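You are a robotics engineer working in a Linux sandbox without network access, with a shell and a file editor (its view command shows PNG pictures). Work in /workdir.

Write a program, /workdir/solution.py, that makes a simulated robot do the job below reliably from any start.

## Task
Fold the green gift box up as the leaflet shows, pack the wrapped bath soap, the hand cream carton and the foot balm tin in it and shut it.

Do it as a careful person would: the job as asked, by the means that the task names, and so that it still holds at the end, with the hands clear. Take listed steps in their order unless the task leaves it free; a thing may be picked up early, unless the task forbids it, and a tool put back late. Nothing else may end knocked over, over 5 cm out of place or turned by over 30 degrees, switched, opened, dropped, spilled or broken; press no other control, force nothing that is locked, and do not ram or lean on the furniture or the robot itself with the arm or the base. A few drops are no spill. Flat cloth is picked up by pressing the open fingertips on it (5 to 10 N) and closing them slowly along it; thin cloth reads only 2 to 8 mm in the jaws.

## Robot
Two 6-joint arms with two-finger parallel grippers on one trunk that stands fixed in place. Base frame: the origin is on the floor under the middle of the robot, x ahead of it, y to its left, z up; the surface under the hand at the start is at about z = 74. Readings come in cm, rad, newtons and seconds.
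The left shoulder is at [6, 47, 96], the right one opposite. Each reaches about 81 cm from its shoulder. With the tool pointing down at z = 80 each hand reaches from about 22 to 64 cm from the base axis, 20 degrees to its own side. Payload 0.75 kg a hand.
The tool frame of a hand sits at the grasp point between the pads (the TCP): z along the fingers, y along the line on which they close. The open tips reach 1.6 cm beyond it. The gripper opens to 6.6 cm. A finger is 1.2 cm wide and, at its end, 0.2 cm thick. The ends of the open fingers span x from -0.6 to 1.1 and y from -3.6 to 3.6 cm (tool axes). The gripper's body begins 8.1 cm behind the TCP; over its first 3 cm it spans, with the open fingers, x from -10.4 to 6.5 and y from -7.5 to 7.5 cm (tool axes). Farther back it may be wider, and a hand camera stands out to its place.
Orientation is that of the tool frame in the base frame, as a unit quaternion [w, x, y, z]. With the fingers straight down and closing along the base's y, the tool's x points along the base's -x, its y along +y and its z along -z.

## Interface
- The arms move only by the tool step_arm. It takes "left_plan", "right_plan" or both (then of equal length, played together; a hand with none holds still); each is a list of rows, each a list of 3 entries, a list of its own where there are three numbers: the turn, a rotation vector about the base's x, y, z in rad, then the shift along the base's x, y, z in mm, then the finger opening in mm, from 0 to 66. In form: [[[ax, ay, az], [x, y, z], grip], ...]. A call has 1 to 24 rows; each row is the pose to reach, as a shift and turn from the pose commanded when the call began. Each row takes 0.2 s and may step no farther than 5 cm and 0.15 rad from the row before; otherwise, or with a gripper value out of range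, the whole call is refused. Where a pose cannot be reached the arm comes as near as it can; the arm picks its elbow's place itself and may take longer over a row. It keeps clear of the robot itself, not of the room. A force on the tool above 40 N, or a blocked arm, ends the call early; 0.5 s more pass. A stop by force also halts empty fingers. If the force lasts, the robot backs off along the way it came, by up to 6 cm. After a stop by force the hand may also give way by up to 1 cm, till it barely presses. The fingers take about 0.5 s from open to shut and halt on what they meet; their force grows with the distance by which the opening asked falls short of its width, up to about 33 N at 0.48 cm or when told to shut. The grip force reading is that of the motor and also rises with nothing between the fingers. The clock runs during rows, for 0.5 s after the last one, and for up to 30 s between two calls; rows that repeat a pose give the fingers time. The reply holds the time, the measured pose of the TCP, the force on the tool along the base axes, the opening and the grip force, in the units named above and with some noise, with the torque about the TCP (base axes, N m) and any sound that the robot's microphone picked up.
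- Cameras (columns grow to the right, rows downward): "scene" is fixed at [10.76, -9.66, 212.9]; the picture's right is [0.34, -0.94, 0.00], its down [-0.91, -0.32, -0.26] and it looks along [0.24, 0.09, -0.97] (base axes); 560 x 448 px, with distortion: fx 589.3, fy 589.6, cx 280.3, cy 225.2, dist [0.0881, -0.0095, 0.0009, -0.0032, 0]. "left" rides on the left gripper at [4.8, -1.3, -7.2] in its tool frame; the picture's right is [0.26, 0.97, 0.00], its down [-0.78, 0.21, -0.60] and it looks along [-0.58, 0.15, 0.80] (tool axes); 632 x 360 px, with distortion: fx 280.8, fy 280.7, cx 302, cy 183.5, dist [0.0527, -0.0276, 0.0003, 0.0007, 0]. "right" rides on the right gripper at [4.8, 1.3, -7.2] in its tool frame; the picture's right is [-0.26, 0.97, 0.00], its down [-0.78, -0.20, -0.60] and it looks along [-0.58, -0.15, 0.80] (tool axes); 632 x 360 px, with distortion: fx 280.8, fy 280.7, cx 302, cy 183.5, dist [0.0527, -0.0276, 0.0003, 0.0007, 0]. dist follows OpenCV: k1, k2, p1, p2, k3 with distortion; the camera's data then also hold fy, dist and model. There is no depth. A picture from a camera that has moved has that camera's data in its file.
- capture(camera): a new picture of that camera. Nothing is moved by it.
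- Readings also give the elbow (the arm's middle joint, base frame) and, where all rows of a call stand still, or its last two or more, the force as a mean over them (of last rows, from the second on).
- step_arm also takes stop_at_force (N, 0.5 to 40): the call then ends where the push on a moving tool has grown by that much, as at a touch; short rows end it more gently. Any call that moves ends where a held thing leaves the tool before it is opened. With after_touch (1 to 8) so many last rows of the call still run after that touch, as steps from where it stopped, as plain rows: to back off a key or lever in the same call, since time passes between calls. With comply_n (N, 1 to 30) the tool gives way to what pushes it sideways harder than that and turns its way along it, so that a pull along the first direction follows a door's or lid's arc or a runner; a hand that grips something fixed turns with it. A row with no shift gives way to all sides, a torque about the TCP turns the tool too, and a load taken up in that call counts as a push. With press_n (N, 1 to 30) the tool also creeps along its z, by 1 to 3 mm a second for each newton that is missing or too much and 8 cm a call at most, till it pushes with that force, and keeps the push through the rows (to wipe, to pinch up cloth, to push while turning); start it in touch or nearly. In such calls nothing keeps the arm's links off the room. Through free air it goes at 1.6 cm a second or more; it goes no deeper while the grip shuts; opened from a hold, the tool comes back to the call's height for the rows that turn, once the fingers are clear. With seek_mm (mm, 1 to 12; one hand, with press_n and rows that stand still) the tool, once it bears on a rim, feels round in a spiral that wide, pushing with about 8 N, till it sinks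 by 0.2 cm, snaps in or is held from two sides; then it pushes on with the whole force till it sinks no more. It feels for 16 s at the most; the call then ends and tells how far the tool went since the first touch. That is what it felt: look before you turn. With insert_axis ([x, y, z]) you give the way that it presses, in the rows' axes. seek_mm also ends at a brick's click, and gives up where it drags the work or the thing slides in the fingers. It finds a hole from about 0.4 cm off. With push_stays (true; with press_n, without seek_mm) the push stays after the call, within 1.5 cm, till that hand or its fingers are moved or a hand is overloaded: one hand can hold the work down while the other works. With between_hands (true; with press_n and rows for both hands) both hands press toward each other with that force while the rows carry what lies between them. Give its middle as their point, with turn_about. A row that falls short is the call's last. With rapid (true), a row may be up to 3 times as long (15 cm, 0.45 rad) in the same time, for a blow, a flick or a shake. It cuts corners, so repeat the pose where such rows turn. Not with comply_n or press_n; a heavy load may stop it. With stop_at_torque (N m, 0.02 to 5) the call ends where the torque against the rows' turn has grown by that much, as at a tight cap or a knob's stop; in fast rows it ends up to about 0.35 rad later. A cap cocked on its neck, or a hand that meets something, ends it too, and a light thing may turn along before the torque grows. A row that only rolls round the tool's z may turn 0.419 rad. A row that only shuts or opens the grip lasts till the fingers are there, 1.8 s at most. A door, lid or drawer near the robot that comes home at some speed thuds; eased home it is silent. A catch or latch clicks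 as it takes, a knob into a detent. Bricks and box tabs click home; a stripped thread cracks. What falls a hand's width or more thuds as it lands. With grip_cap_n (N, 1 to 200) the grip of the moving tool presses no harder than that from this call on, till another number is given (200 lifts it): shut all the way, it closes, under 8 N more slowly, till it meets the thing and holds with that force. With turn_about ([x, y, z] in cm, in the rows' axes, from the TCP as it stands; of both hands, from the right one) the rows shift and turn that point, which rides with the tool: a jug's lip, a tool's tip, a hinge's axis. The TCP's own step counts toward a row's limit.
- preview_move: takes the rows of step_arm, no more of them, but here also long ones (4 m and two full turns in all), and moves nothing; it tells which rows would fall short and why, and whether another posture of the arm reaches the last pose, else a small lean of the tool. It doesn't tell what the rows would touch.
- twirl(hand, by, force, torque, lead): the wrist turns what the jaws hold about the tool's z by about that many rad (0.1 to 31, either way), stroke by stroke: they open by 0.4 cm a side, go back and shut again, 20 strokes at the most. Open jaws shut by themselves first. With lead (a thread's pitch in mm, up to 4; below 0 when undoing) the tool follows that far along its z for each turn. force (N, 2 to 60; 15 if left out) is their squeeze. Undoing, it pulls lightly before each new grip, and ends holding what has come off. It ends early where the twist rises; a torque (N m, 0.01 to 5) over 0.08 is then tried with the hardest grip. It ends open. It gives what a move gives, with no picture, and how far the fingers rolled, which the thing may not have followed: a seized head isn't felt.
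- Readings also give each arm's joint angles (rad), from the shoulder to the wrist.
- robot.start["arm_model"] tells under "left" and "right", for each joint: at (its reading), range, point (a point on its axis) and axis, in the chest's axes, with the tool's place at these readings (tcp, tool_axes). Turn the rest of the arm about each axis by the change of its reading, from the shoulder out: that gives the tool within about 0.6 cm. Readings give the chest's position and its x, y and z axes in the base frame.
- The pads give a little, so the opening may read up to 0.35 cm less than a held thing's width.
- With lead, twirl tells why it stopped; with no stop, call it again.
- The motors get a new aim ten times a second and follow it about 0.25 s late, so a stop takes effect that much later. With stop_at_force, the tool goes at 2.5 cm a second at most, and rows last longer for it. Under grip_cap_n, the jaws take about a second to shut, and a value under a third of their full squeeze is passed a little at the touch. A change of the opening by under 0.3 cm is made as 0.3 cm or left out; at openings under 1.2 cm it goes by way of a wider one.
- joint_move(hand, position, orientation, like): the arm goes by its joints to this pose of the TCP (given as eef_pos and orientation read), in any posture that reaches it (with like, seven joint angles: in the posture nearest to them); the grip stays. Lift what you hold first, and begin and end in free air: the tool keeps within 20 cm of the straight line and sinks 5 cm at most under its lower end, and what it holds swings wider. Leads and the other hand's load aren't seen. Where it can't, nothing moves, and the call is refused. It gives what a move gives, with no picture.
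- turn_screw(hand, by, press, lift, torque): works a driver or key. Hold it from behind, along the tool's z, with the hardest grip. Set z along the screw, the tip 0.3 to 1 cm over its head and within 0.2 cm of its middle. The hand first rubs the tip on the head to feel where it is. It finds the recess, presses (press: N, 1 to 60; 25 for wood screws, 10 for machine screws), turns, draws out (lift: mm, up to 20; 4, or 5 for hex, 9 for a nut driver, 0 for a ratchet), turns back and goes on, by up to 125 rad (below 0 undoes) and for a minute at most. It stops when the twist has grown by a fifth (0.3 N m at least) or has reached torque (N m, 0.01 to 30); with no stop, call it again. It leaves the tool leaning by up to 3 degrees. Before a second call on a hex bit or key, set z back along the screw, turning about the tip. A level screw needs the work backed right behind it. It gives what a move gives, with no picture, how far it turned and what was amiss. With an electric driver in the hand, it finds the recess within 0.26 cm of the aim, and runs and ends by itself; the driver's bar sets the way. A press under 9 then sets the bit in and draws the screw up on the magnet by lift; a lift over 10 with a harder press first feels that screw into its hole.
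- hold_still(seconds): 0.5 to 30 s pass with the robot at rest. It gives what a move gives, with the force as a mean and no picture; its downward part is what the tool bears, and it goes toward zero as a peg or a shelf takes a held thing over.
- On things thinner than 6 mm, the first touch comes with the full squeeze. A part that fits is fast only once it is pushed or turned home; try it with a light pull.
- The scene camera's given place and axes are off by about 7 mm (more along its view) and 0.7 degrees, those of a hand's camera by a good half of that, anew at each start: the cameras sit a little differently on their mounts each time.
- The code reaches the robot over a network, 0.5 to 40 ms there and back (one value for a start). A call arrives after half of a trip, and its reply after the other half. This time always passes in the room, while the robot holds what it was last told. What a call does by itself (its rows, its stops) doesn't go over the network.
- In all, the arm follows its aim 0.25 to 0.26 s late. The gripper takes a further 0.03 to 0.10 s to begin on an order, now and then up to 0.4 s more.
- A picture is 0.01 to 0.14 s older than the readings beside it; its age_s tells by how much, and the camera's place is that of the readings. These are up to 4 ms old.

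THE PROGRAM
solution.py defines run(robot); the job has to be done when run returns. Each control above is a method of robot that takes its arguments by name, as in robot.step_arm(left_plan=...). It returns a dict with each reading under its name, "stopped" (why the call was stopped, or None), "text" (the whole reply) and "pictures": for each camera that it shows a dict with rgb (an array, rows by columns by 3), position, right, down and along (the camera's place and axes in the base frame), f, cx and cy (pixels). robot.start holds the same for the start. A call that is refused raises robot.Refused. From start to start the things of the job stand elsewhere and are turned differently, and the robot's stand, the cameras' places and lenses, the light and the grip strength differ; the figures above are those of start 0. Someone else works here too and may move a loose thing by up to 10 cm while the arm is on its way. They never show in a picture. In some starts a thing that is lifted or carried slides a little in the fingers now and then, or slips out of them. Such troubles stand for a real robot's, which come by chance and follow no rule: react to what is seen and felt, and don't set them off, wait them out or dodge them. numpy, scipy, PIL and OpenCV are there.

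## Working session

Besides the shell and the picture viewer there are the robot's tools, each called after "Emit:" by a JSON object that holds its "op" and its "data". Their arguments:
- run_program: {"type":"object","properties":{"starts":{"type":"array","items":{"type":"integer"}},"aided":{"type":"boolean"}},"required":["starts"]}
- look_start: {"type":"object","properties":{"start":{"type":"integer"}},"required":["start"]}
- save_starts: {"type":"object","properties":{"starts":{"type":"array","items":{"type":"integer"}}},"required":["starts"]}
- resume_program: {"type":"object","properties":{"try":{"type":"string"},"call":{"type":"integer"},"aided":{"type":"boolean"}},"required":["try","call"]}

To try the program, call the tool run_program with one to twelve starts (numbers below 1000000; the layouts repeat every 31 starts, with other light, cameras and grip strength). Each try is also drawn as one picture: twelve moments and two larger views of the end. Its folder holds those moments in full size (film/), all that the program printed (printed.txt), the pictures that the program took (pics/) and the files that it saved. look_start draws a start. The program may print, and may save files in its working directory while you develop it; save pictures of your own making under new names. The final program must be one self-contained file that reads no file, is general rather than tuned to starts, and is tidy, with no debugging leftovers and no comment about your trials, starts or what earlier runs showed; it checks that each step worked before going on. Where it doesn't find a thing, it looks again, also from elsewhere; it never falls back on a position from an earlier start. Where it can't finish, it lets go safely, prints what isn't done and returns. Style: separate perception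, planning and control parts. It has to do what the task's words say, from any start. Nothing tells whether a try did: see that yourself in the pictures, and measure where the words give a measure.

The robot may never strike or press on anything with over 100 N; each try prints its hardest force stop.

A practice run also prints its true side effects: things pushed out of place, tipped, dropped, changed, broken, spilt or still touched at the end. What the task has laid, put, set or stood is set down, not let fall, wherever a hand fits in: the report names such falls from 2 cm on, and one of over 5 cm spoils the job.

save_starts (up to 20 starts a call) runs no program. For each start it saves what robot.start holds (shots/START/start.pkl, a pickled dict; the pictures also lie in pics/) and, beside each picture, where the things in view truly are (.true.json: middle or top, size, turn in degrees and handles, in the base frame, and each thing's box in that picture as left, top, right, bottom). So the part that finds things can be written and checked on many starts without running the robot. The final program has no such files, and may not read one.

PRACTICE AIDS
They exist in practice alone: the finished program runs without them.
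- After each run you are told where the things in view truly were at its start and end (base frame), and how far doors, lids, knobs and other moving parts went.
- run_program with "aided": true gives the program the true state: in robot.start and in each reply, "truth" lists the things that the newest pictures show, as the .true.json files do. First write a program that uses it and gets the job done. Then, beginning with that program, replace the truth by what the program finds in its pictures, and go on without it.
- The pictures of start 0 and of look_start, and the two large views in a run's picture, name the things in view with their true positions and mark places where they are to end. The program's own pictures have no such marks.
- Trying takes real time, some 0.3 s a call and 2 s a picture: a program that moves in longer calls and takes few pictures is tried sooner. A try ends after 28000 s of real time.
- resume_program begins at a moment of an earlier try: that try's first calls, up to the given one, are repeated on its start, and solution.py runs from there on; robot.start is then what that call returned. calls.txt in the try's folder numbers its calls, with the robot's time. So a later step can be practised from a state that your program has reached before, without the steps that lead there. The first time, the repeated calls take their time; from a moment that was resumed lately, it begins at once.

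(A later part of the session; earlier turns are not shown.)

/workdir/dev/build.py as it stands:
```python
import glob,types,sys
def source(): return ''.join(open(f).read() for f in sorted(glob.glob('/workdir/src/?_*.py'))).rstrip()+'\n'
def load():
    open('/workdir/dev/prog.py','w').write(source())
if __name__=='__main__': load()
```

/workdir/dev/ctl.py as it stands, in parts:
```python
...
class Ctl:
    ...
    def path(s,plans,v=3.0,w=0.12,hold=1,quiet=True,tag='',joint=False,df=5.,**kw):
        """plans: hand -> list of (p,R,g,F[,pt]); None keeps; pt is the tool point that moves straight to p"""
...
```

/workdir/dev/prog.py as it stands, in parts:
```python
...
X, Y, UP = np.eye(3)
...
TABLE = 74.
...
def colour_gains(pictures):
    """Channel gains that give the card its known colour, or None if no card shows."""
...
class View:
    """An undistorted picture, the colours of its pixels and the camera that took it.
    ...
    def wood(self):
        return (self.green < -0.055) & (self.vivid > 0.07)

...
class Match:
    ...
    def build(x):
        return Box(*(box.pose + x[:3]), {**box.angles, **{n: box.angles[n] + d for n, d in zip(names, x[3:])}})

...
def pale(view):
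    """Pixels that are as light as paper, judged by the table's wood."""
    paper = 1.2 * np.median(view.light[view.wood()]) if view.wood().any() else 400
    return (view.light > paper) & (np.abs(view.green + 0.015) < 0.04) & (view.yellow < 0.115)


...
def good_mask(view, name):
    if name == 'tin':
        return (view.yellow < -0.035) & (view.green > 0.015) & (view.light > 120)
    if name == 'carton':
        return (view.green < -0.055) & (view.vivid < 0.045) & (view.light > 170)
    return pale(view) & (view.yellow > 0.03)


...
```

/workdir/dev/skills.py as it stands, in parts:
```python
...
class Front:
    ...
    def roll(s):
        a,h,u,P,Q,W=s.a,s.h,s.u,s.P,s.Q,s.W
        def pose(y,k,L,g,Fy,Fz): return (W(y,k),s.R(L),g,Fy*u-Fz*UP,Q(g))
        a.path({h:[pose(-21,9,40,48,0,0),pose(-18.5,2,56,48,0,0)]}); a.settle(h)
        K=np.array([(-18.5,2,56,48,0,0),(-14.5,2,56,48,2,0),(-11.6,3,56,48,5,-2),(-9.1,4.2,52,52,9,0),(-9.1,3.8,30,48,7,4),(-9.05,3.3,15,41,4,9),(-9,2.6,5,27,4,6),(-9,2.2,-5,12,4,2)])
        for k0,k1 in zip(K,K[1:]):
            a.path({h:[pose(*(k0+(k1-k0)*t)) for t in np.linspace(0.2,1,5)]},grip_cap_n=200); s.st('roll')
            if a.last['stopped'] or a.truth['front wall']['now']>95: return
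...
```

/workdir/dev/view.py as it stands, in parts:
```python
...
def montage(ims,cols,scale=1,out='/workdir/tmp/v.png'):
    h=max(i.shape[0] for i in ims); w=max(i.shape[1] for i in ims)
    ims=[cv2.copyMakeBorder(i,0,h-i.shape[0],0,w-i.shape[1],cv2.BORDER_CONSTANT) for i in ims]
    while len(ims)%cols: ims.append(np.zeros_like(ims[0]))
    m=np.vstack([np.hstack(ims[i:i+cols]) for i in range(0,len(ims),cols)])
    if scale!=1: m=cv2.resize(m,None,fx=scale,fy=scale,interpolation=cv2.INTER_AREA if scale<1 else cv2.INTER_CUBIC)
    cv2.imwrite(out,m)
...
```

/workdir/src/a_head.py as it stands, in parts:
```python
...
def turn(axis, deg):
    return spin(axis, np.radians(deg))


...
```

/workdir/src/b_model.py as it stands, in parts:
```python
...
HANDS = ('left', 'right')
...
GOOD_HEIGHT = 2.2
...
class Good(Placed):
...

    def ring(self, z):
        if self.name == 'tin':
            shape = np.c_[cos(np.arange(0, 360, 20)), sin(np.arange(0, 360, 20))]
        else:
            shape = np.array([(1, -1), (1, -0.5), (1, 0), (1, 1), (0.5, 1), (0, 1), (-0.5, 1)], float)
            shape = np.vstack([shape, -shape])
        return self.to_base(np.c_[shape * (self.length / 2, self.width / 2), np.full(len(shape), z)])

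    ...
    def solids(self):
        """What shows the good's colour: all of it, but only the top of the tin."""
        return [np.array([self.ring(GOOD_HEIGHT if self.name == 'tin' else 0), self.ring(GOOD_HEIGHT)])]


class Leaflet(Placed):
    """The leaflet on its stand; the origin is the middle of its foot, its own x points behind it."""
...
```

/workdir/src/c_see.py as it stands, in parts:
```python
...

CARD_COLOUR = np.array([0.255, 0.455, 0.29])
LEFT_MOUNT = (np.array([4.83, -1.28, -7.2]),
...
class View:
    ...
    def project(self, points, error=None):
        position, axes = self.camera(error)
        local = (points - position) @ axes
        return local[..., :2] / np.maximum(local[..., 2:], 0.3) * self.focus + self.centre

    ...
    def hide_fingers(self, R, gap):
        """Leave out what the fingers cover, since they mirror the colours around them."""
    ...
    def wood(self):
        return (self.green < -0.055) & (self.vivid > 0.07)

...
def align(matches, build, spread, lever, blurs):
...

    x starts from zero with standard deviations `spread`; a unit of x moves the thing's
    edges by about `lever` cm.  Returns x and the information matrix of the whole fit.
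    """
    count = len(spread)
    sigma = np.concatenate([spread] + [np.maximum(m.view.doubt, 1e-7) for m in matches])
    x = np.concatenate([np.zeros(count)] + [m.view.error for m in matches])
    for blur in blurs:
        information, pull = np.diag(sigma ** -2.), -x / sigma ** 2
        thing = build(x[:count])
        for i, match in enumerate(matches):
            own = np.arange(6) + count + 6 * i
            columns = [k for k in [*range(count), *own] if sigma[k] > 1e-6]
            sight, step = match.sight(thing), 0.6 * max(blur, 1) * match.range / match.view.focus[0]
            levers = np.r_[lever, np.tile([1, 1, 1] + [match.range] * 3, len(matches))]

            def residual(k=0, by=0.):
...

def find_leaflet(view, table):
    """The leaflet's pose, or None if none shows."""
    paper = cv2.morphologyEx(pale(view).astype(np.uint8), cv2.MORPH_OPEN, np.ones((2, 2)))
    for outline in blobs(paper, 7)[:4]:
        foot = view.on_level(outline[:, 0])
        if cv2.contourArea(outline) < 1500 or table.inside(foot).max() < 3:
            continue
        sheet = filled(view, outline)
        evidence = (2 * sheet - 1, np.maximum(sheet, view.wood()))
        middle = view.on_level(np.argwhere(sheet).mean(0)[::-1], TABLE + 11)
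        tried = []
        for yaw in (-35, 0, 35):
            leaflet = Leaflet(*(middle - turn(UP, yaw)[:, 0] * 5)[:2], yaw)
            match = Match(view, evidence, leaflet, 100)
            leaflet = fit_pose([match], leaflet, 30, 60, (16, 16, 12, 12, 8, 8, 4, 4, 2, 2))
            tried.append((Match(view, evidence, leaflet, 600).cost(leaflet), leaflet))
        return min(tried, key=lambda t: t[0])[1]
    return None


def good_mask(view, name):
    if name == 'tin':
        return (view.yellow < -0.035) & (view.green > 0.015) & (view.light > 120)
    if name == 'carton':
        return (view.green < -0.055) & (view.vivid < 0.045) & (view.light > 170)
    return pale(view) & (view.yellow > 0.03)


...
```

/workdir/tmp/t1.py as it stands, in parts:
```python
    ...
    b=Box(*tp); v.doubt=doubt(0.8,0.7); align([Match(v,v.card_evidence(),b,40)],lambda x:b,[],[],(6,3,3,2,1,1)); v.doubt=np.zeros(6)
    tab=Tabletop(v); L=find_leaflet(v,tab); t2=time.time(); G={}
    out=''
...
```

```bash
cd /workdir; sed -n 62,68p dev/skills.py | cut -c1-400; cat > tmp/col2.py <<'E'
import sys,pickle,json,glob; sys.path.insert(0,'/workdir/dev')
import numpy as np
np.set_printoptions(precision=3,suppress=True,linewidth=200)
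A=[]
for i in range(31):
    S=pickle.load(open(f'/workdir/shots/{i}/start.pkl','rb'))
    o=[]
    for c in ('scene','left','right'):
        rgb=S['pictures'][c]['rgb'].reshape(-1,3).astype(float)
        card = rgb[(rgb[:, 1] - rgb[:, 0] > 0.085 * (rgb.sum(1) + 15)) & (rgb[:, 1] > 60)]
        o.append(np.median(card/card.sum(1,keepdims=True),axis=0) if len(card)>100 else np.zeros(3)*np.nan)
    A.append(o); print(i,*o)
print(np.nanmedian(A,axis=0))
E
python3 tmp/col2.py
```

```text
        if al>rad(52):
            ge=10*(d*np.cos(rad(tilt))+r*np.cos(rad(goal-tilt))+0.14) if goal<=tilt+90 else 10*(d*np.sin(rad(180-goal))/np.sin(rad(180-goal+tilt))+0.15)
            rows+=[(q,None,x,None,P(x)) for x in np.r_[np.arange(g-3.5,ge+3,-3.5),ge]]; 
        print('    d',round(d,2),'al',round(np.degrees(al)),'g',round(rows[-1][2],1))
        a.path({h:rows},hold=2,grip_cap_n=cap if th<0.8 else 25)
        if hold: wait(a,hold)
        s.st('top'); g=gap(a,h); q=a.at(h,P(g)); gs=np.linspace(g+4,66,8); ls=np.interp(gs,[g,(g+66)/2,66],[tilt,tilt-8,5])
0 [0.292 0.425 0.283] [0.292 0.423 0.286] [0.299 0.424 0.279]
1 [0.274 0.419 0.306] [0.288 0.416 0.296] [nan nan nan]
2 [0.279 0.422 0.3  ] [0.282 0.416 0.303] [0.283 0.421 0.296]
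3 [0.288 0.417 0.295] [0.281 0.418 0.301] [0.272 0.418 0.31 ]
4 [0.286 0.421 0.294] [0.283 0.42  0.297] [0.28  0.423 0.297]
5 [0.289 0.417 0.294] [0.273 0.423 0.304] [0.284 0.416 0.299]
6 [0.291 0.427 0.282] [0.292 0.427 0.282] [0.3   0.429 0.271]
7 [0.288 0.414 0.298] [0.289 0.419 0.293] [0.294 0.416 0.29 ]
8 [0.285 0.419 0.297] [0.286 0.413 0.302] [0.277 0.417 0.306]
9 [0.292 0.416 0.293] [0.295 0.416 0.29 ] [0.285 0.415 0.3  ]
10 [0.268 0.421 0.311] [0.275 0.42  0.305] [0.272 0.421 0.307]
11 [0.302 0.425 0.273] [0.297 0.423 0.28 ] [0.304 0.424 0.273]
12 [0.278 0.423 0.299] [0.297 0.419 0.285] [0.281 0.425 0.294]
13 [0.274 0.417 0.31 ] [0.268 0.412 0.32 ] [0.263 0.416 0.321]
14 [0.268 0.417 0.315] [0.265 0.415 0.321] [0.275 0.412 0.312]
15 [0.277 0.424 0.3  ] [0.267 0.42  0.313] [0.262 0.423 0.314]
16 [0.281 0.422 0.298] [0.275 0.42  0.305] [0.281 0.422 0.297]
17 [0.283 0.417 0.3  ] [0.286 0.415 0.299] [0.276 0.417 0.307]
18 [0.289 0.422 0.289] [0.281 0.419 0.3  ] [0.285 0.419 0.296]
19 [0.286 0.42  0.295] [0.281 0.421 0.298] [0.29  0.414 0.297]
20 [0.278 0.418 0.305] [0.301 0.416 0.284] [0.285 0.418 0.297]
21 [0.276 0.421 0.304] [0.286 0.424 0.291] [0.276 0.422 0.304]
22 [0.272 0.42  0.309] [0.282 0.419 0.299] [0.298 0.414 0.289]
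23 [0.268 0.415 0.317] [0.264 0.423 0.313] [0.269 0.411 0.321]
24 [0.298 0.417 0.286] [0.277 0.421 0.303] [0.292 0.42  0.288]
25 [0.282 0.421 0.297] [0.289 0.418 0.294] [0.285 0.419 0.297]
26 [0.281 0.422 0.298] [0.28  0.423 0.297] [0.284 0.421 0.295]
27 [0.288 0.422 0.29 ] [0.298 0.419 0.283] [0.288 0.425 0.288]
28 [0.286 0.429 0.286] [0.3   0.425 0.275] [0.304 0.421 0.275]
29 [0.274 0.418 0.308] [0.289 0.415 0.296] [0.286 0.418 0.296]
30 [0.28  0.421 0.299] [0.283 0.424 0.294] [0.278 0.421 0.3  ]
[[0.282 0.421 0.298]
 [0.283 0.419 0.297]
 [0.284 0.42  0.297]]
```

View /workdir/shots/0/pics/000_scene.png

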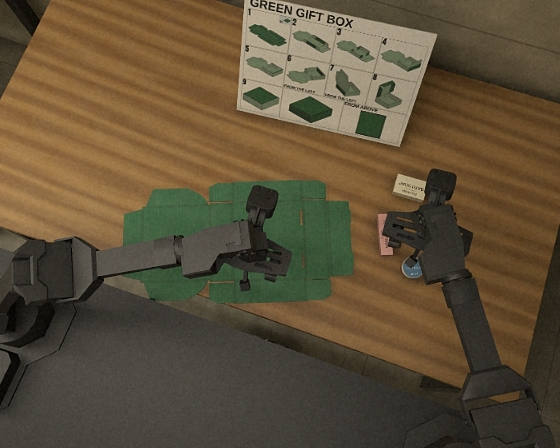

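```bash
cd /workdir; sed -i 's/CARD_COLOUR = np.array(\[0.255, 0.455, 0.29\])/CARD_COLOUR = np.array([0.283, 0.42, 0.297])/' src/c_see.py; time python3 tmp/t1.py "range(31)"
```

```text
0 [ 97.  99. 105.] [ 0.5 -0.   0.4] 0.0 leaf [74.2  2.3  6.8] [83.8  3.4]   [ 1.  -0.2  0.4] [ 0.9 -0.3  1.7] tin:None 0.5 0.3
1 [103. 100.  97.] [ 1.4 -0.6 -0.8] 0.01 leaf [69.4 32.6 -0.6] [79.1 32.4]   [ 1.2 -1.6  0.1] [ 0.7 -1.1 -0.9] tin:None 0.4 0.3
2 [102. 100.  99.] [-0.3  0.7 -0.4] 0.047 leaf [73.2 20.  -1.3] [82.9 19.7]   [-0.1  0.2  0.8] [-0.7  0.1 -0.4] tin:None 0.3 0.4
3 [ 98. 101. 101.] [-0.5 -0.1  0.3] 0.042 leaf [ 76.8  16.9 -13.4] [86.2 14.7]   [-0.2 -0.1  4.7] [-0.4 -0.1  1.4] tin:None 0.3 0.3
4 [ 99. 100. 101.] [-0.9 -0.5  0.1] 0.009 leaf [66.3 17.9  1.9] [75.9 18.2]   [-1.  -0.9 -4. ] [-1.  -0.8 -0.8] tin:None 0.3 0.3
5 [ 98. 101. 101.] [-0.3 -0.3 -0.5] 0.003 leaf [64.1 -1.8  9.1] [73.6 -0.3]   [-0.1 -0.5  0.5] [-0.3 -0.5  0.2] tin:None 0.4 0.4
6 [ 97.  98. 105.] [-0.2 -0.3 -0.7] 0.041 leaf [58.9 30.3  3.4] [68.5 30.9] [67.7, 31.5, 87.3]  soap:None [-0.5 -0.5 -0.4] tin:None 0.3 0.3
7 [ 98. 101. 100.] [-0.2 -0.6 -0.7] 0.033 leaf [52.2 26.1  4.1] [61.8 26.8] [60.9, 27.7, 87.3]  [-0.2 -0.3 -2.2] [-0.3 -0.5  0.8] tin:None 0.4 0.3
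8 [ 99. 100. 100.] [ 0.6 -0.8 -0.5] 0.011 leaf [54.3 26.4  1. ] [64.  26.6] [62.9, 27.7, 87.3]  soap:None [ 0.  -1.4 -0.2] tin:None 0.4 0.3
9 [ 97. 101. 102.] [ 0.5 -0.3 -0.2] 0.044 leaf [ 77.1   6.2 -13.5] [86.5  3.9]   [ 0.3 -0.5 -0.6] [ 0.2 -0.2 -1.3] tin:None 0.4 0.3
10 [106. 100.  95.] [-0.8  0.6 -1. ] 0.039 leaf [64.5 23.8 -4.5] [74.2 23.1]   [-0.6  0.8 -0.5] [-0.6  0.6 -2. ] tin:None 0.3 0.2
11 [ 94.  99. 109.] [0.9 1.5 0.2] 0.037 leaf [70.3 11.3  0.3] [79.9 11.4]   [1.2 1.1 1.6] [1.  1.3 1.3] tin:None 0.3 0.3
12 [102.  99.  99.] [-0.1 -0.7 -0.6] 0.072 leaf [69.8 14.7 -0. ] [79.4 14.7]   soap:None [-0.9 -1.3 -0.3] tin:None 0.3 0.3
13 [103. 101.  96.] [-0.3 -0.  -0.2] 0.027 leaf [70.9 10.9  5.5] [80.6 11.8]   [-0.8  0.1  1.2] carton:None tin:None 0.4 0.3
14 [106. 101.  94.] [-1.6 -1.9 -0.8] 0.047 leaf [66.2  6.7 -8.2] [75.8  5.4]   [-1.9 -2.4  0.1] [-2.5 -2.3  0.1] tin:None 0.3 0.4
15 [102.  99.  99.] [ 1.6  0.1 -0.7] 0.035 leaf [79.1  8.5 33. ] [87.1 13.7]   [ 1.5 -0.2 -0.5] [ 1.5 -0.1 -0.3] tin:None 0.3 0.2
16 [101.  99. 100.] [ 0.8 -1.4 -0.5] 0.015 leaf [67.1 15.3 12.5] [76.6 17.4]   [ 0.9 -0.8 10.2] carton:None tin:None 0.3 0.3
17 [100. 101.  99.] [-0.2  0.9  0.1] 0.005 leaf [78.9 -1.2  6.1] [88.5 -0.2]   [ 0.2  0.7 -1.1] [-0.1  0.5 -0.4] tin:None 0.3 0.3
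18 [ 98. 100. 103.] [ 1.1 -0.3  0.2] 0.057 leaf [65.  33.6  0.9] [74.6 33.7]   [ 1.7 -0.7  0.5] carton:None tin:None 0.3 0.3
19 [ 99. 100. 101.] [ 0.7 -0.7  0.1] 0.007 leaf [75.1  8.  18. ] [84.3 11. ]   [ 0.9 -0.7  1.2] [ 0.6 -0.8  0.1] tin:None 0.3 0.3
20 [102. 101.  98.] [0.7 0.2 0.3] 0.078 leaf [65.2 31.9 -9.8] [74.7 30.3]   [ 1.  -0.9 -1.6] [ 0.4 -0.5 -2. ] tin:None 0.3 0.4
21 [103. 100.  98.] [-0.5 -0.3  0.6] 0.046 leaf [67.5 12.8  7. ] [77.1 14. ]   [-0.4 -0.7 -1.9] [-0.4 -0.7  1.6] tin:None 0.3 0.3
22 [104. 100.  96.] [ 0.8 -0.8  0.7] 0.013 leaf [ 72.6  25.3 -14.1] [81.9 23. ]   [ 1.2 -1.2  1.7] [ 0.8 -1.6 -0.1] tin:None 0.3 0.4
23 [105. 101.  94.] [ 1.5 -0.8  0.7] 0.064 leaf [69.3 18.5 16.7] [78.5 21.2]   [ 1.9 -1.1  0.5] [ 1.6 -1.3  0.1] tin:None 0.3 0.4
24 [ 95. 101. 104.] [ 0.4 -0.7  0.6] 0.067 leaf [ 30.8  -1.4 -83.3] [ 31.9 -11. ]   soap:None carton:None tin:None 0.3 0.3
25 [100. 100. 100.] [ -10.     6.4 -178.1] 0.082 leaf [ 12.8 139.5 103.5] [ 10.6 148.9] [66.1, 36.0, 87.3]  soap:None [ 0.5 -1.2  0.3] tin:None 0.3 0.3
26 [101. 100. 100.] [ 0.2  0.6 -0.2] 0.055 leaf [68.1 19.6  0.3] [77.8 19.7]   [0.5 0.4 0.5] [ 0.3 -0.1 -0.3] tin:None 0.4 0.4
27 [ 98.  99. 102.] [-1.   0.1  0.5] 0.004 leaf [ 68.8  10.3 -12.5] [78.2  8.2]   [-0.6 -0.4  1.5] [-0.9 -0.1  0.4] tin:None 0.4 0.3
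28 [ 99.  98. 104.] [ 0.9  0.7 -0.6] 0.003 leaf [ 64.3  28.5 -10.2] [73.8 26.8]   [ 0.9  0.4 -3.7] [ 0.7  0.2 -0.4] tin:None 0.3 0.4
29 [103. 100.  96.] [-0.1  1.  -0.5] 0.063 leaf [72.1  8.8 10.8] [81.6 10.6]   soap:None [-0.   0.3  0.3] tin:None 0.3 0.3
30 [101. 100.  99.] [ 0.8 -0.  -0.3] 0.048 leaf [64.5 21.9 -1.9] [74.1 21.6]   [0.7 0.  0.3] [ 0.7  0.1 -0. ] tin:None 0.3 0.3
real	0m23.139s
user	0m22.383s
sys	0m1.132s
```

View /workdir/tmp/v.png

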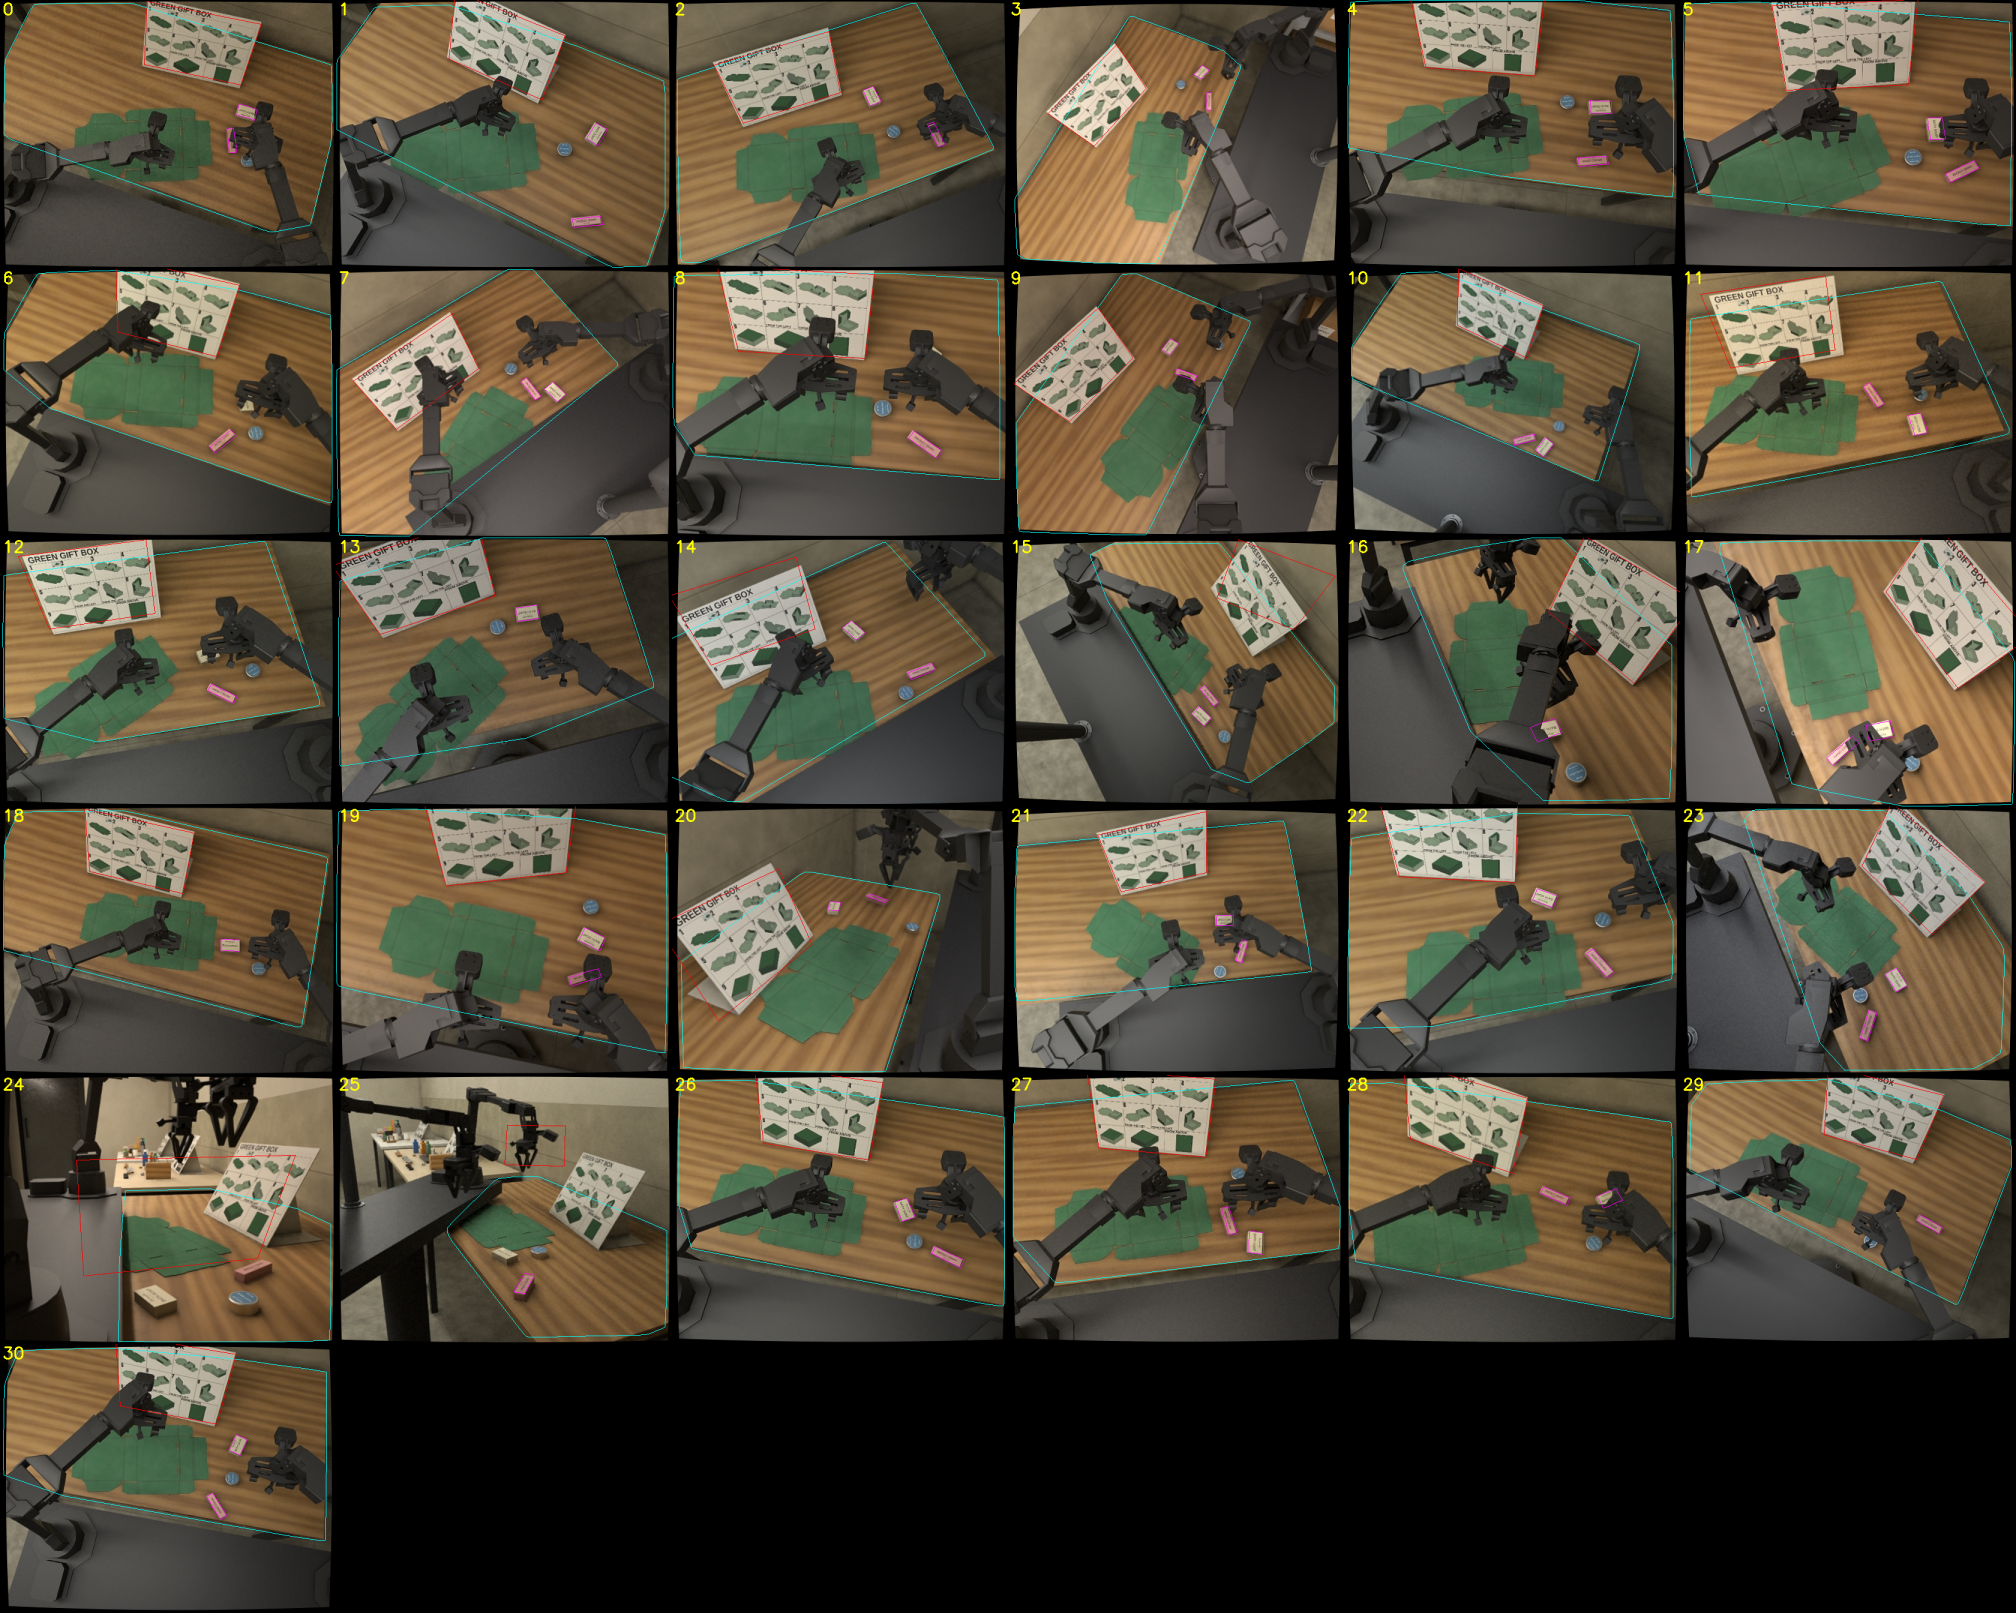

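```bash
cd /workdir; cat > tmp/t2.py <<'E'
import sys,time,pickle,json,glob; sys.path.insert(0,'/workdir/dev')
import build; build.load()
from prog import *
from view import montage
np.set_printoptions(precision=3,suppress=True,linewidth=200)
ims=[]
for i in eval(sys.argv[1]):
  S=pickle.load(open(f'/workdir/shots/{i}/start.pkl','rb'))
  for c in ('scene','left','right'):
    p=S['pictures'][c]; g=colour_gains([p]); g=np.ones(3) if g is None else g; v=View(p,g,np.array(p['position']),np.c_[p['right'],p['down'],p['along']])
    K=np.array([[p['f'],0,p['cx']],[0,p['fy'],p['cy']],[0,0,1.]]); im=cv2.undistort(p['rgb'],K,np.array(p['dist']))[:,:,::-1].copy()
    m=im//3; m[v.wood()]=(0,70,120); m[pale(v)]=255; m[good_mask(v,'tin')]=(255,0,0); m[good_mask(v,'carton')]=(255,0,255)
    ims+=[im,m]
montage(ims,6,0.52)
E
python3 tmp/t2.py "[6,11,14,15,20,24,25]"
```

```text
(no output)
```

View /workdir/tmp/v.png

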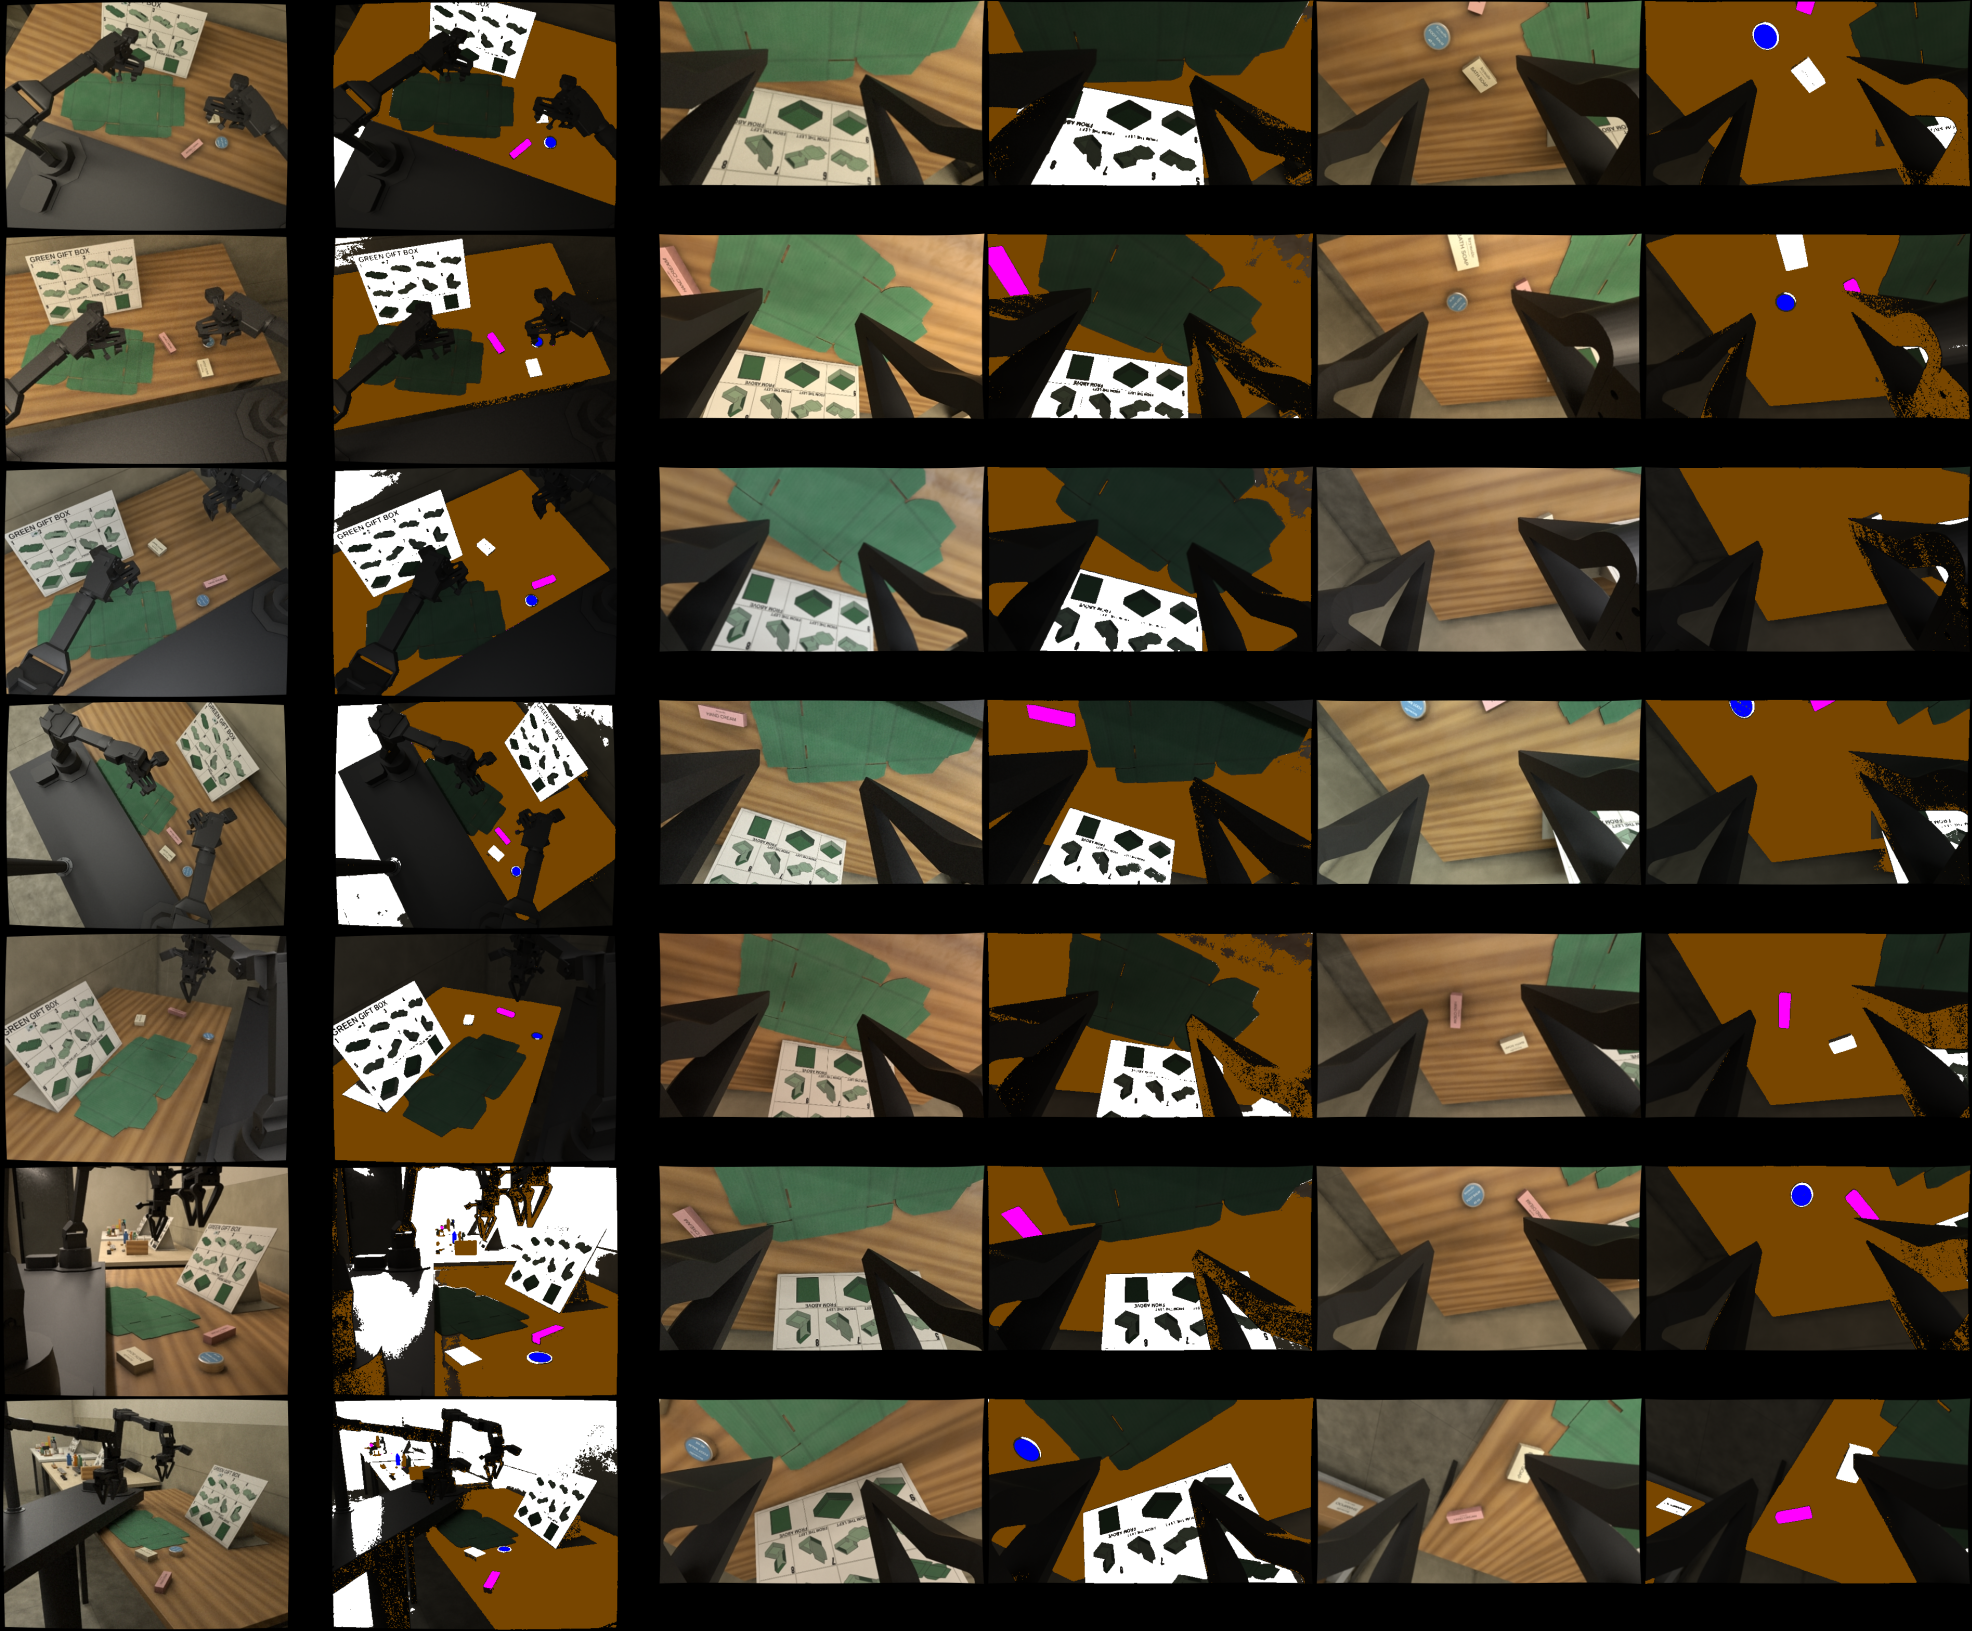

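```bash
cd /workdir; python3 - <<'E'
import re
s=open('src/c_see.py').read()
a=s.index('def find_leaflet'); b=s.index('def good_mask')
s=s[:a]+'''def find_leaflet(views):
    """The pose in which the sheet best covers paper and its margin does not, or None."""
    def patch(across, heights):
        return np.array([(z * Leaflet.SLOPE - (z == 0) * 1.2, y, z) for y in across for z in heights])

    sheet = patch(np.linspace(-20, 20, 13), (1, 2.5, 8, 14, 20, 25))
    margin = np.vstack([patch(np.linspace(-20, 20, 21), (0,)), patch((-22.2, 22.2), np.linspace(1, 25, 12))])
    points, shares = np.vstack([sheet, margin]), np.r_[[1 / len(sheet)] * len(sheet), [-1 / len(margin)] * len(margin)]
    papers = [cv2.morphologyEx(pale(v).astype(np.float32), cv2.MORPH_CLOSE, np.ones((9, 9))) for v in views]
    best, reach = np.array([68., 8., 0.]), np.array([32., 52., 60.])
    for step, blur in ((2.5, 4), (1., 2), (0.4, 1)):
        axes = [np.arange(-r, r + 0.01, s) + b for b, r, s in zip(best, reach, (step, step, 3 * step))]
        poses = np.stack(np.meshgrid(*axes), -1).reshape(-1, 3).astype(np.float32)
        spots = points @ np.swapaxes(turn(UP, poses[:, 2]), 1, 2) + np.c_[poses[:, :2], [TABLE] * len(poses)][:, None]
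        score = 0
        for view, paper in zip(views, papers):
            evidence = cv2.GaussianBlur((paper - view.wood()) * view.free, (0, 0), blur)
            score += cv2.remap(evidence, view.project(spots).astype(np.float32), None, cv2.INTER_LINEAR) @ shares
        best, reach = poses[score.argmax()], 2 * np.array([step, step, 3 * step])
    return Leaflet(*best) if score.max() > 0.6 else None


'''+s[b:]
s=s.replace("return (self.green < -0.055) & (self.vivid > 0.07)","return (self.green < -0.055) & (self.vivid > 0.07) & (self.light > 130)")
s=s.replace("information, pull = np.diag(sigma ** -2.), -x / sigma ** 2","information, pull = np.diag(sigma ** -2.), -x / sigma ** 2 * (sigma > 1e-6)")
open('src/c_see.py','w').write(s)
s=open('src/b_model.py').read()
s=s.replace('''    def ring(self, z):''','''    def ring(self, z, scale=1.):''').replace("shape * (self.length / 2, self.width / 2), np","shape * (self.length, self.width) * scale / 2, np")
s=s.replace('''        """What shows the good's colour: all of it, but only the top of the tin."""
        return [np.array([self.ring(GOOD_HEIGHT if self.name == 'tin' else 0), self.ring(GOOD_HEIGHT)])]''','''        """What shows the good's colour: all of it, but only the label of the tin."""
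        if self.name == 'tin':
            return [np.array([self.ring(GOOD_HEIGHT, 0.87)] * 2)]
        return [np.array([self.ring(0), self.ring(GOOD_HEIGHT)])]''')
open('src/b_model.py','w').write(s)
s=open('tmp/t1.py').read()
s=s.replace("L=find_leaflet(v,tab);","""V=[v]
    for h in HANDS:
        q=S['pictures'][h]; gg=colour_gains([q]); w=View(q,np.ones(3) if gg is None else gg,np.array(q['position']),np.c_[q['right'],q['down'],q['along']],pivot=np.array(S[h+'_eef_pos']),shrink=2); w.hide_fingers(Rotation.from_quat(np.roll(S[h+'_orientation'],-1)).as_matrix(),66); V.append(w)
    L=find_leaflet(V[:2]);""")
open('tmp/t1.py','w').write(s)
E
time python3 tmp/t1.py "range(31)"
```

```text
0 [ 97.  99. 105.] [ 0.5 -0.   0.4] 0.0 leaf [72.   2.8  4.5] [81.6  3.6]   [ 0.2 -0.1  0.7] [ 0.2 -0.1  1.1] tin:None 0.4 0.6
1 [103. 100.  97.] [ 1.4 -0.6 -0.8] 0.01 leaf [66.6 33.1 -1.8] [76.2 32.8]   [-0.2 -0.6  1. ] [-0.4 -0.3 -0.5] [-0.4 -0.5 -0. ] 0.3 0.6
2 [102. 100.  99.] [-0.3  0.7 -0.4] 0.047 leaf [72.  20.3 -1.2] [81.6 20.1]   [0.2 0.  0.4] [ 0.1 -0.1  0.2] [-0.2 -0.1  0. ] 0.3 0.4
3 [ 98. 101. 101.] [-0.5 -0.1  0.3] 0.042 leaf [ 75.1  17.1 -10.8] [84.6 15.3]   [ 0.1  0.  -1.4] [-0.1  0.2  0.8] [-0.4  0.4  0. ] 0.3 0.4
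4 [ 99. 100. 101.] [-0.9 -0.5  0.1] 0.009 leaf [67.8 18.5  0.6] [77.4 18.6]   [-0.2 -0.2 -2.8] [-0.3 -0.1 -0.9] [-0.5 -0.3 -0. ] 0.4 0.5
5 [ 98. 101. 101.] [-0.3 -0.3 -0.5] 0.003 leaf [64.1 -1.9 10.5] [73.6 -0.1]   [0.3 0.  0.7] [0.2 0.1 0.5] [-0.  -0.1  0. ] 0.4 0.5
6 [ 97.  98. 105.] [-0.2 -0.3 -0.7] 0.041 leaf [58.1 30.6  4.2] [67.7 31.3] [67.7, 31.5, 87.3]  soap:None [-0.1 -0.5  0.7] [-0.1 -0.4 -0. ] 0.3 0.4
7 [ 98. 101. 100.] [-0.2 -0.6 -0.7] 0.033 leaf [51.6 27.   5.7] [61.2 28. ] [60.9, 27.7, 87.3]  [ 0.3  0.2 -1.9] [0.1 0.1 0.8] [-0.4  0.2  0. ] 0.3 0.6
8 [ 99. 100. 100.] [ 0.6 -0.8 -0.5] 0.011 leaf [52.9 27.5  0. ] [62.6 27.5] [62.9, 27.7, 87.3]  soap:None [-0.2 -0.1  0.3] [-0.3 -0.2 -0. ] 0.3 0.5
9 [ 97. 101. 102.] [ 0.5 -0.3 -0.2] 0.044 leaf [ 75.1   7.  -13.5] [84.5  4.7]   [-0.   0.  -3.1] [-0.2  0.2 -0.5] tin:None 0.3 0.5
10 [106. 100.  95.] [-0.8  0.6 -1. ] 0.039 leaf [64.  23.4 -3. ] [73.6 22.9]   [ 0.1 -0.3  0.4] [-0.  -0.4 -0.7] [-0.1 -0.3 -0. ] 0.3 0.4
11 [ 94.  99. 109.] [0.9 1.5 0.2] 0.037 leaf [65.5  6.2  2.4] [75.1  6.6]   [ 0.2 -0.3  1.6] [ 0.  -0.1  0.9] tin:None 0.3 0.5
12 [102.  99.  99.] [-0.1 -0.7 -0.6] 0.072 leaf [66.8 14.3 -1.2] [76.4 14.1]   soap:None [-0.4 -0.1 -0.2] [-0.7 -0.1 -0. ] 0.4 0.6
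13 [103. 101.  96.] [-0.3 -0.  -0.2] 0.027 leaf [70.6 11.   7.5] [80.2 12.3]   [-0.4  0.   1.1] carton:None [-0.6 -0.1 -0. ] 0.3 0.5
14 [106. 101.  94.] [-1.6 -1.9 -0.8] 0.047 leaf [58.9  8.5 -1.8] [68.5  8.2]   [-0.1  0.   0.5] [-0.3 -0.1  1. ] [-0.5 -0.1  0. ] 0.3 0.4
15 [102.  99.  99.] [ 1.6  0.1 -0.7] 0.035 leaf [64.5 10.6 -3. ] [74.1 10.1]   [ 0.3 -0.2 -0.2] [ 0.2 -0.   0.1] [ 0.3 -0.1  0. ] 0.3 0.4
16 [101.  99. 100.] [ 0.8 -1.4 -0.5] 0.015 leaf [65.1 16.5 10.8] [74.6 18.3]   [0.3 0.5 5.7] carton:None [0.4 0.2 0. ] 0.3 0.4
17 [100. 101.  99.] [-0.2  0.9  0.1] 0.005 leaf [76.6 -3.  11.4] [86.1 -1.1]   [ 0.3 -0.1 -0.8] [-0.2 -0.3 -1.2] tin:None 0.4 0.4
18 [ 98. 100. 103.] [ 1.1 -0.3  0.2] 0.057 leaf [62.4 33.4  0.3] [72.  33.5]   [ 0.4 -0.  -0.1] carton:None [ 0.2 -0.2 -0. ] 0.3 0.6
19 [ 99. 100. 101.] [ 0.7 -0.7  0.1] 0.007 leaf [74.5  8.5 18. ] [83.7 11.5]   [ 0.2 -0.2  1.9] [-0.  -0.2  0.8] [-0.1 -0.1 -0. ] 0.3 0.4
20 [102. 101.  98.] [0.7 0.2 0.3] 0.078 leaf [62.7 28.3 -1.5] [72.3 28. ]   [-0.2 -0.1 -1.4] [-0.6  0.5 -1.7] [-0.6  0.7  0. ] 0.3 0.4
21 [103. 100.  98.] [-0.5 -0.3  0.6] 0.046 leaf [66.4 12.9  6.3] [76. 14.]   [-0.2 -0.5 -2.9] [-0.2 -0.3  0.9] [-0.4 -0.2  0. ] 0.3 0.5
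22 [104. 100.  96.] [ 0.8 -0.8  0.7] 0.013 leaf [ 69.5  26.  -16.8] [78.7 23.2]   [-0.3 -0.2  0.5] [-0.4 -0.1 -0.8] [-0.5 -0.2  0. ] 0.3 0.4
23 [105. 101.  94.] [ 1.5 -0.8  0.7] 0.064 leaf [65.4 18.1 15. ] [74.7 20.6]   [ 0.2 -0.1 -0.9] [ 0.1 -0.2  0.4] [ 0.  -0.1  0. ] 0.3 0.4
24 [ 95. 101. 104.] [ 0.4 -0.7  0.6] 0.067 leaf [53.  26.2 15.3] [62.3 28.7]   soap:None [-0.2  1.   5.9] [0.2 0.1 0. ] 0.3 0.5
25 [100. 100. 100.] [ -10.     6.4 -178.1] 0.082 leaf [58.5 30.3 39. ] [66.  36.4] [66.1, 36.0, 87.3]  soap:None [-0.6  0.9  0.5] [ 0.3 -0.5 -0. ] 0.3 0.3
26 [101. 100. 100.] [ 0.2  0.6 -0.2] 0.055 leaf [64.9 19.1 -2.1] [74.5 18.7]   [0.3 0.1 0.5] [ 0.2 -0.3 -0.1] [-0.  -0.3 -0. ] 0.3 0.3
27 [ 98.  99. 102.] [-1.   0.1  0.5] 0.004 leaf [ 69.9  10.8 -13.2] [79.3  8.6]   [ 0.2 -0.4  1.4] [-0.1 -0.2 -0.3] [-0.5 -0.2 -0. ] 0.3 0.5
28 [ 99.  98. 104.] [ 0.9  0.7 -0.6] 0.003 leaf [ 62.4  28.4 -11.7] [71.8 26.4]   [ 0.3  0.  -2. ] [-0.1 -0.2  0.4] [-0.  -0.2 -0. ] 0.3 0.4
29 [103. 100.  96.] [-0.1  1.  -0.5] 0.063 leaf [71.   9.5  6.3] [80.6 10.6]   soap:None [ 0.3 -0.1  0.5] tin:None 0.3 0.3
30 [101. 100.  99.] [ 0.8 -0.  -0.3] 0.048 leaf [62.4 22.   0. ] [72.1 22. ]   [ 0.1 -0.   0.4] [ 0.  -0.2  0.7] [-0.1 -0.1 -0. ] 0.3 0.4
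real	0m26.552s
user	0m28.331s
sys	0m2.793s
```

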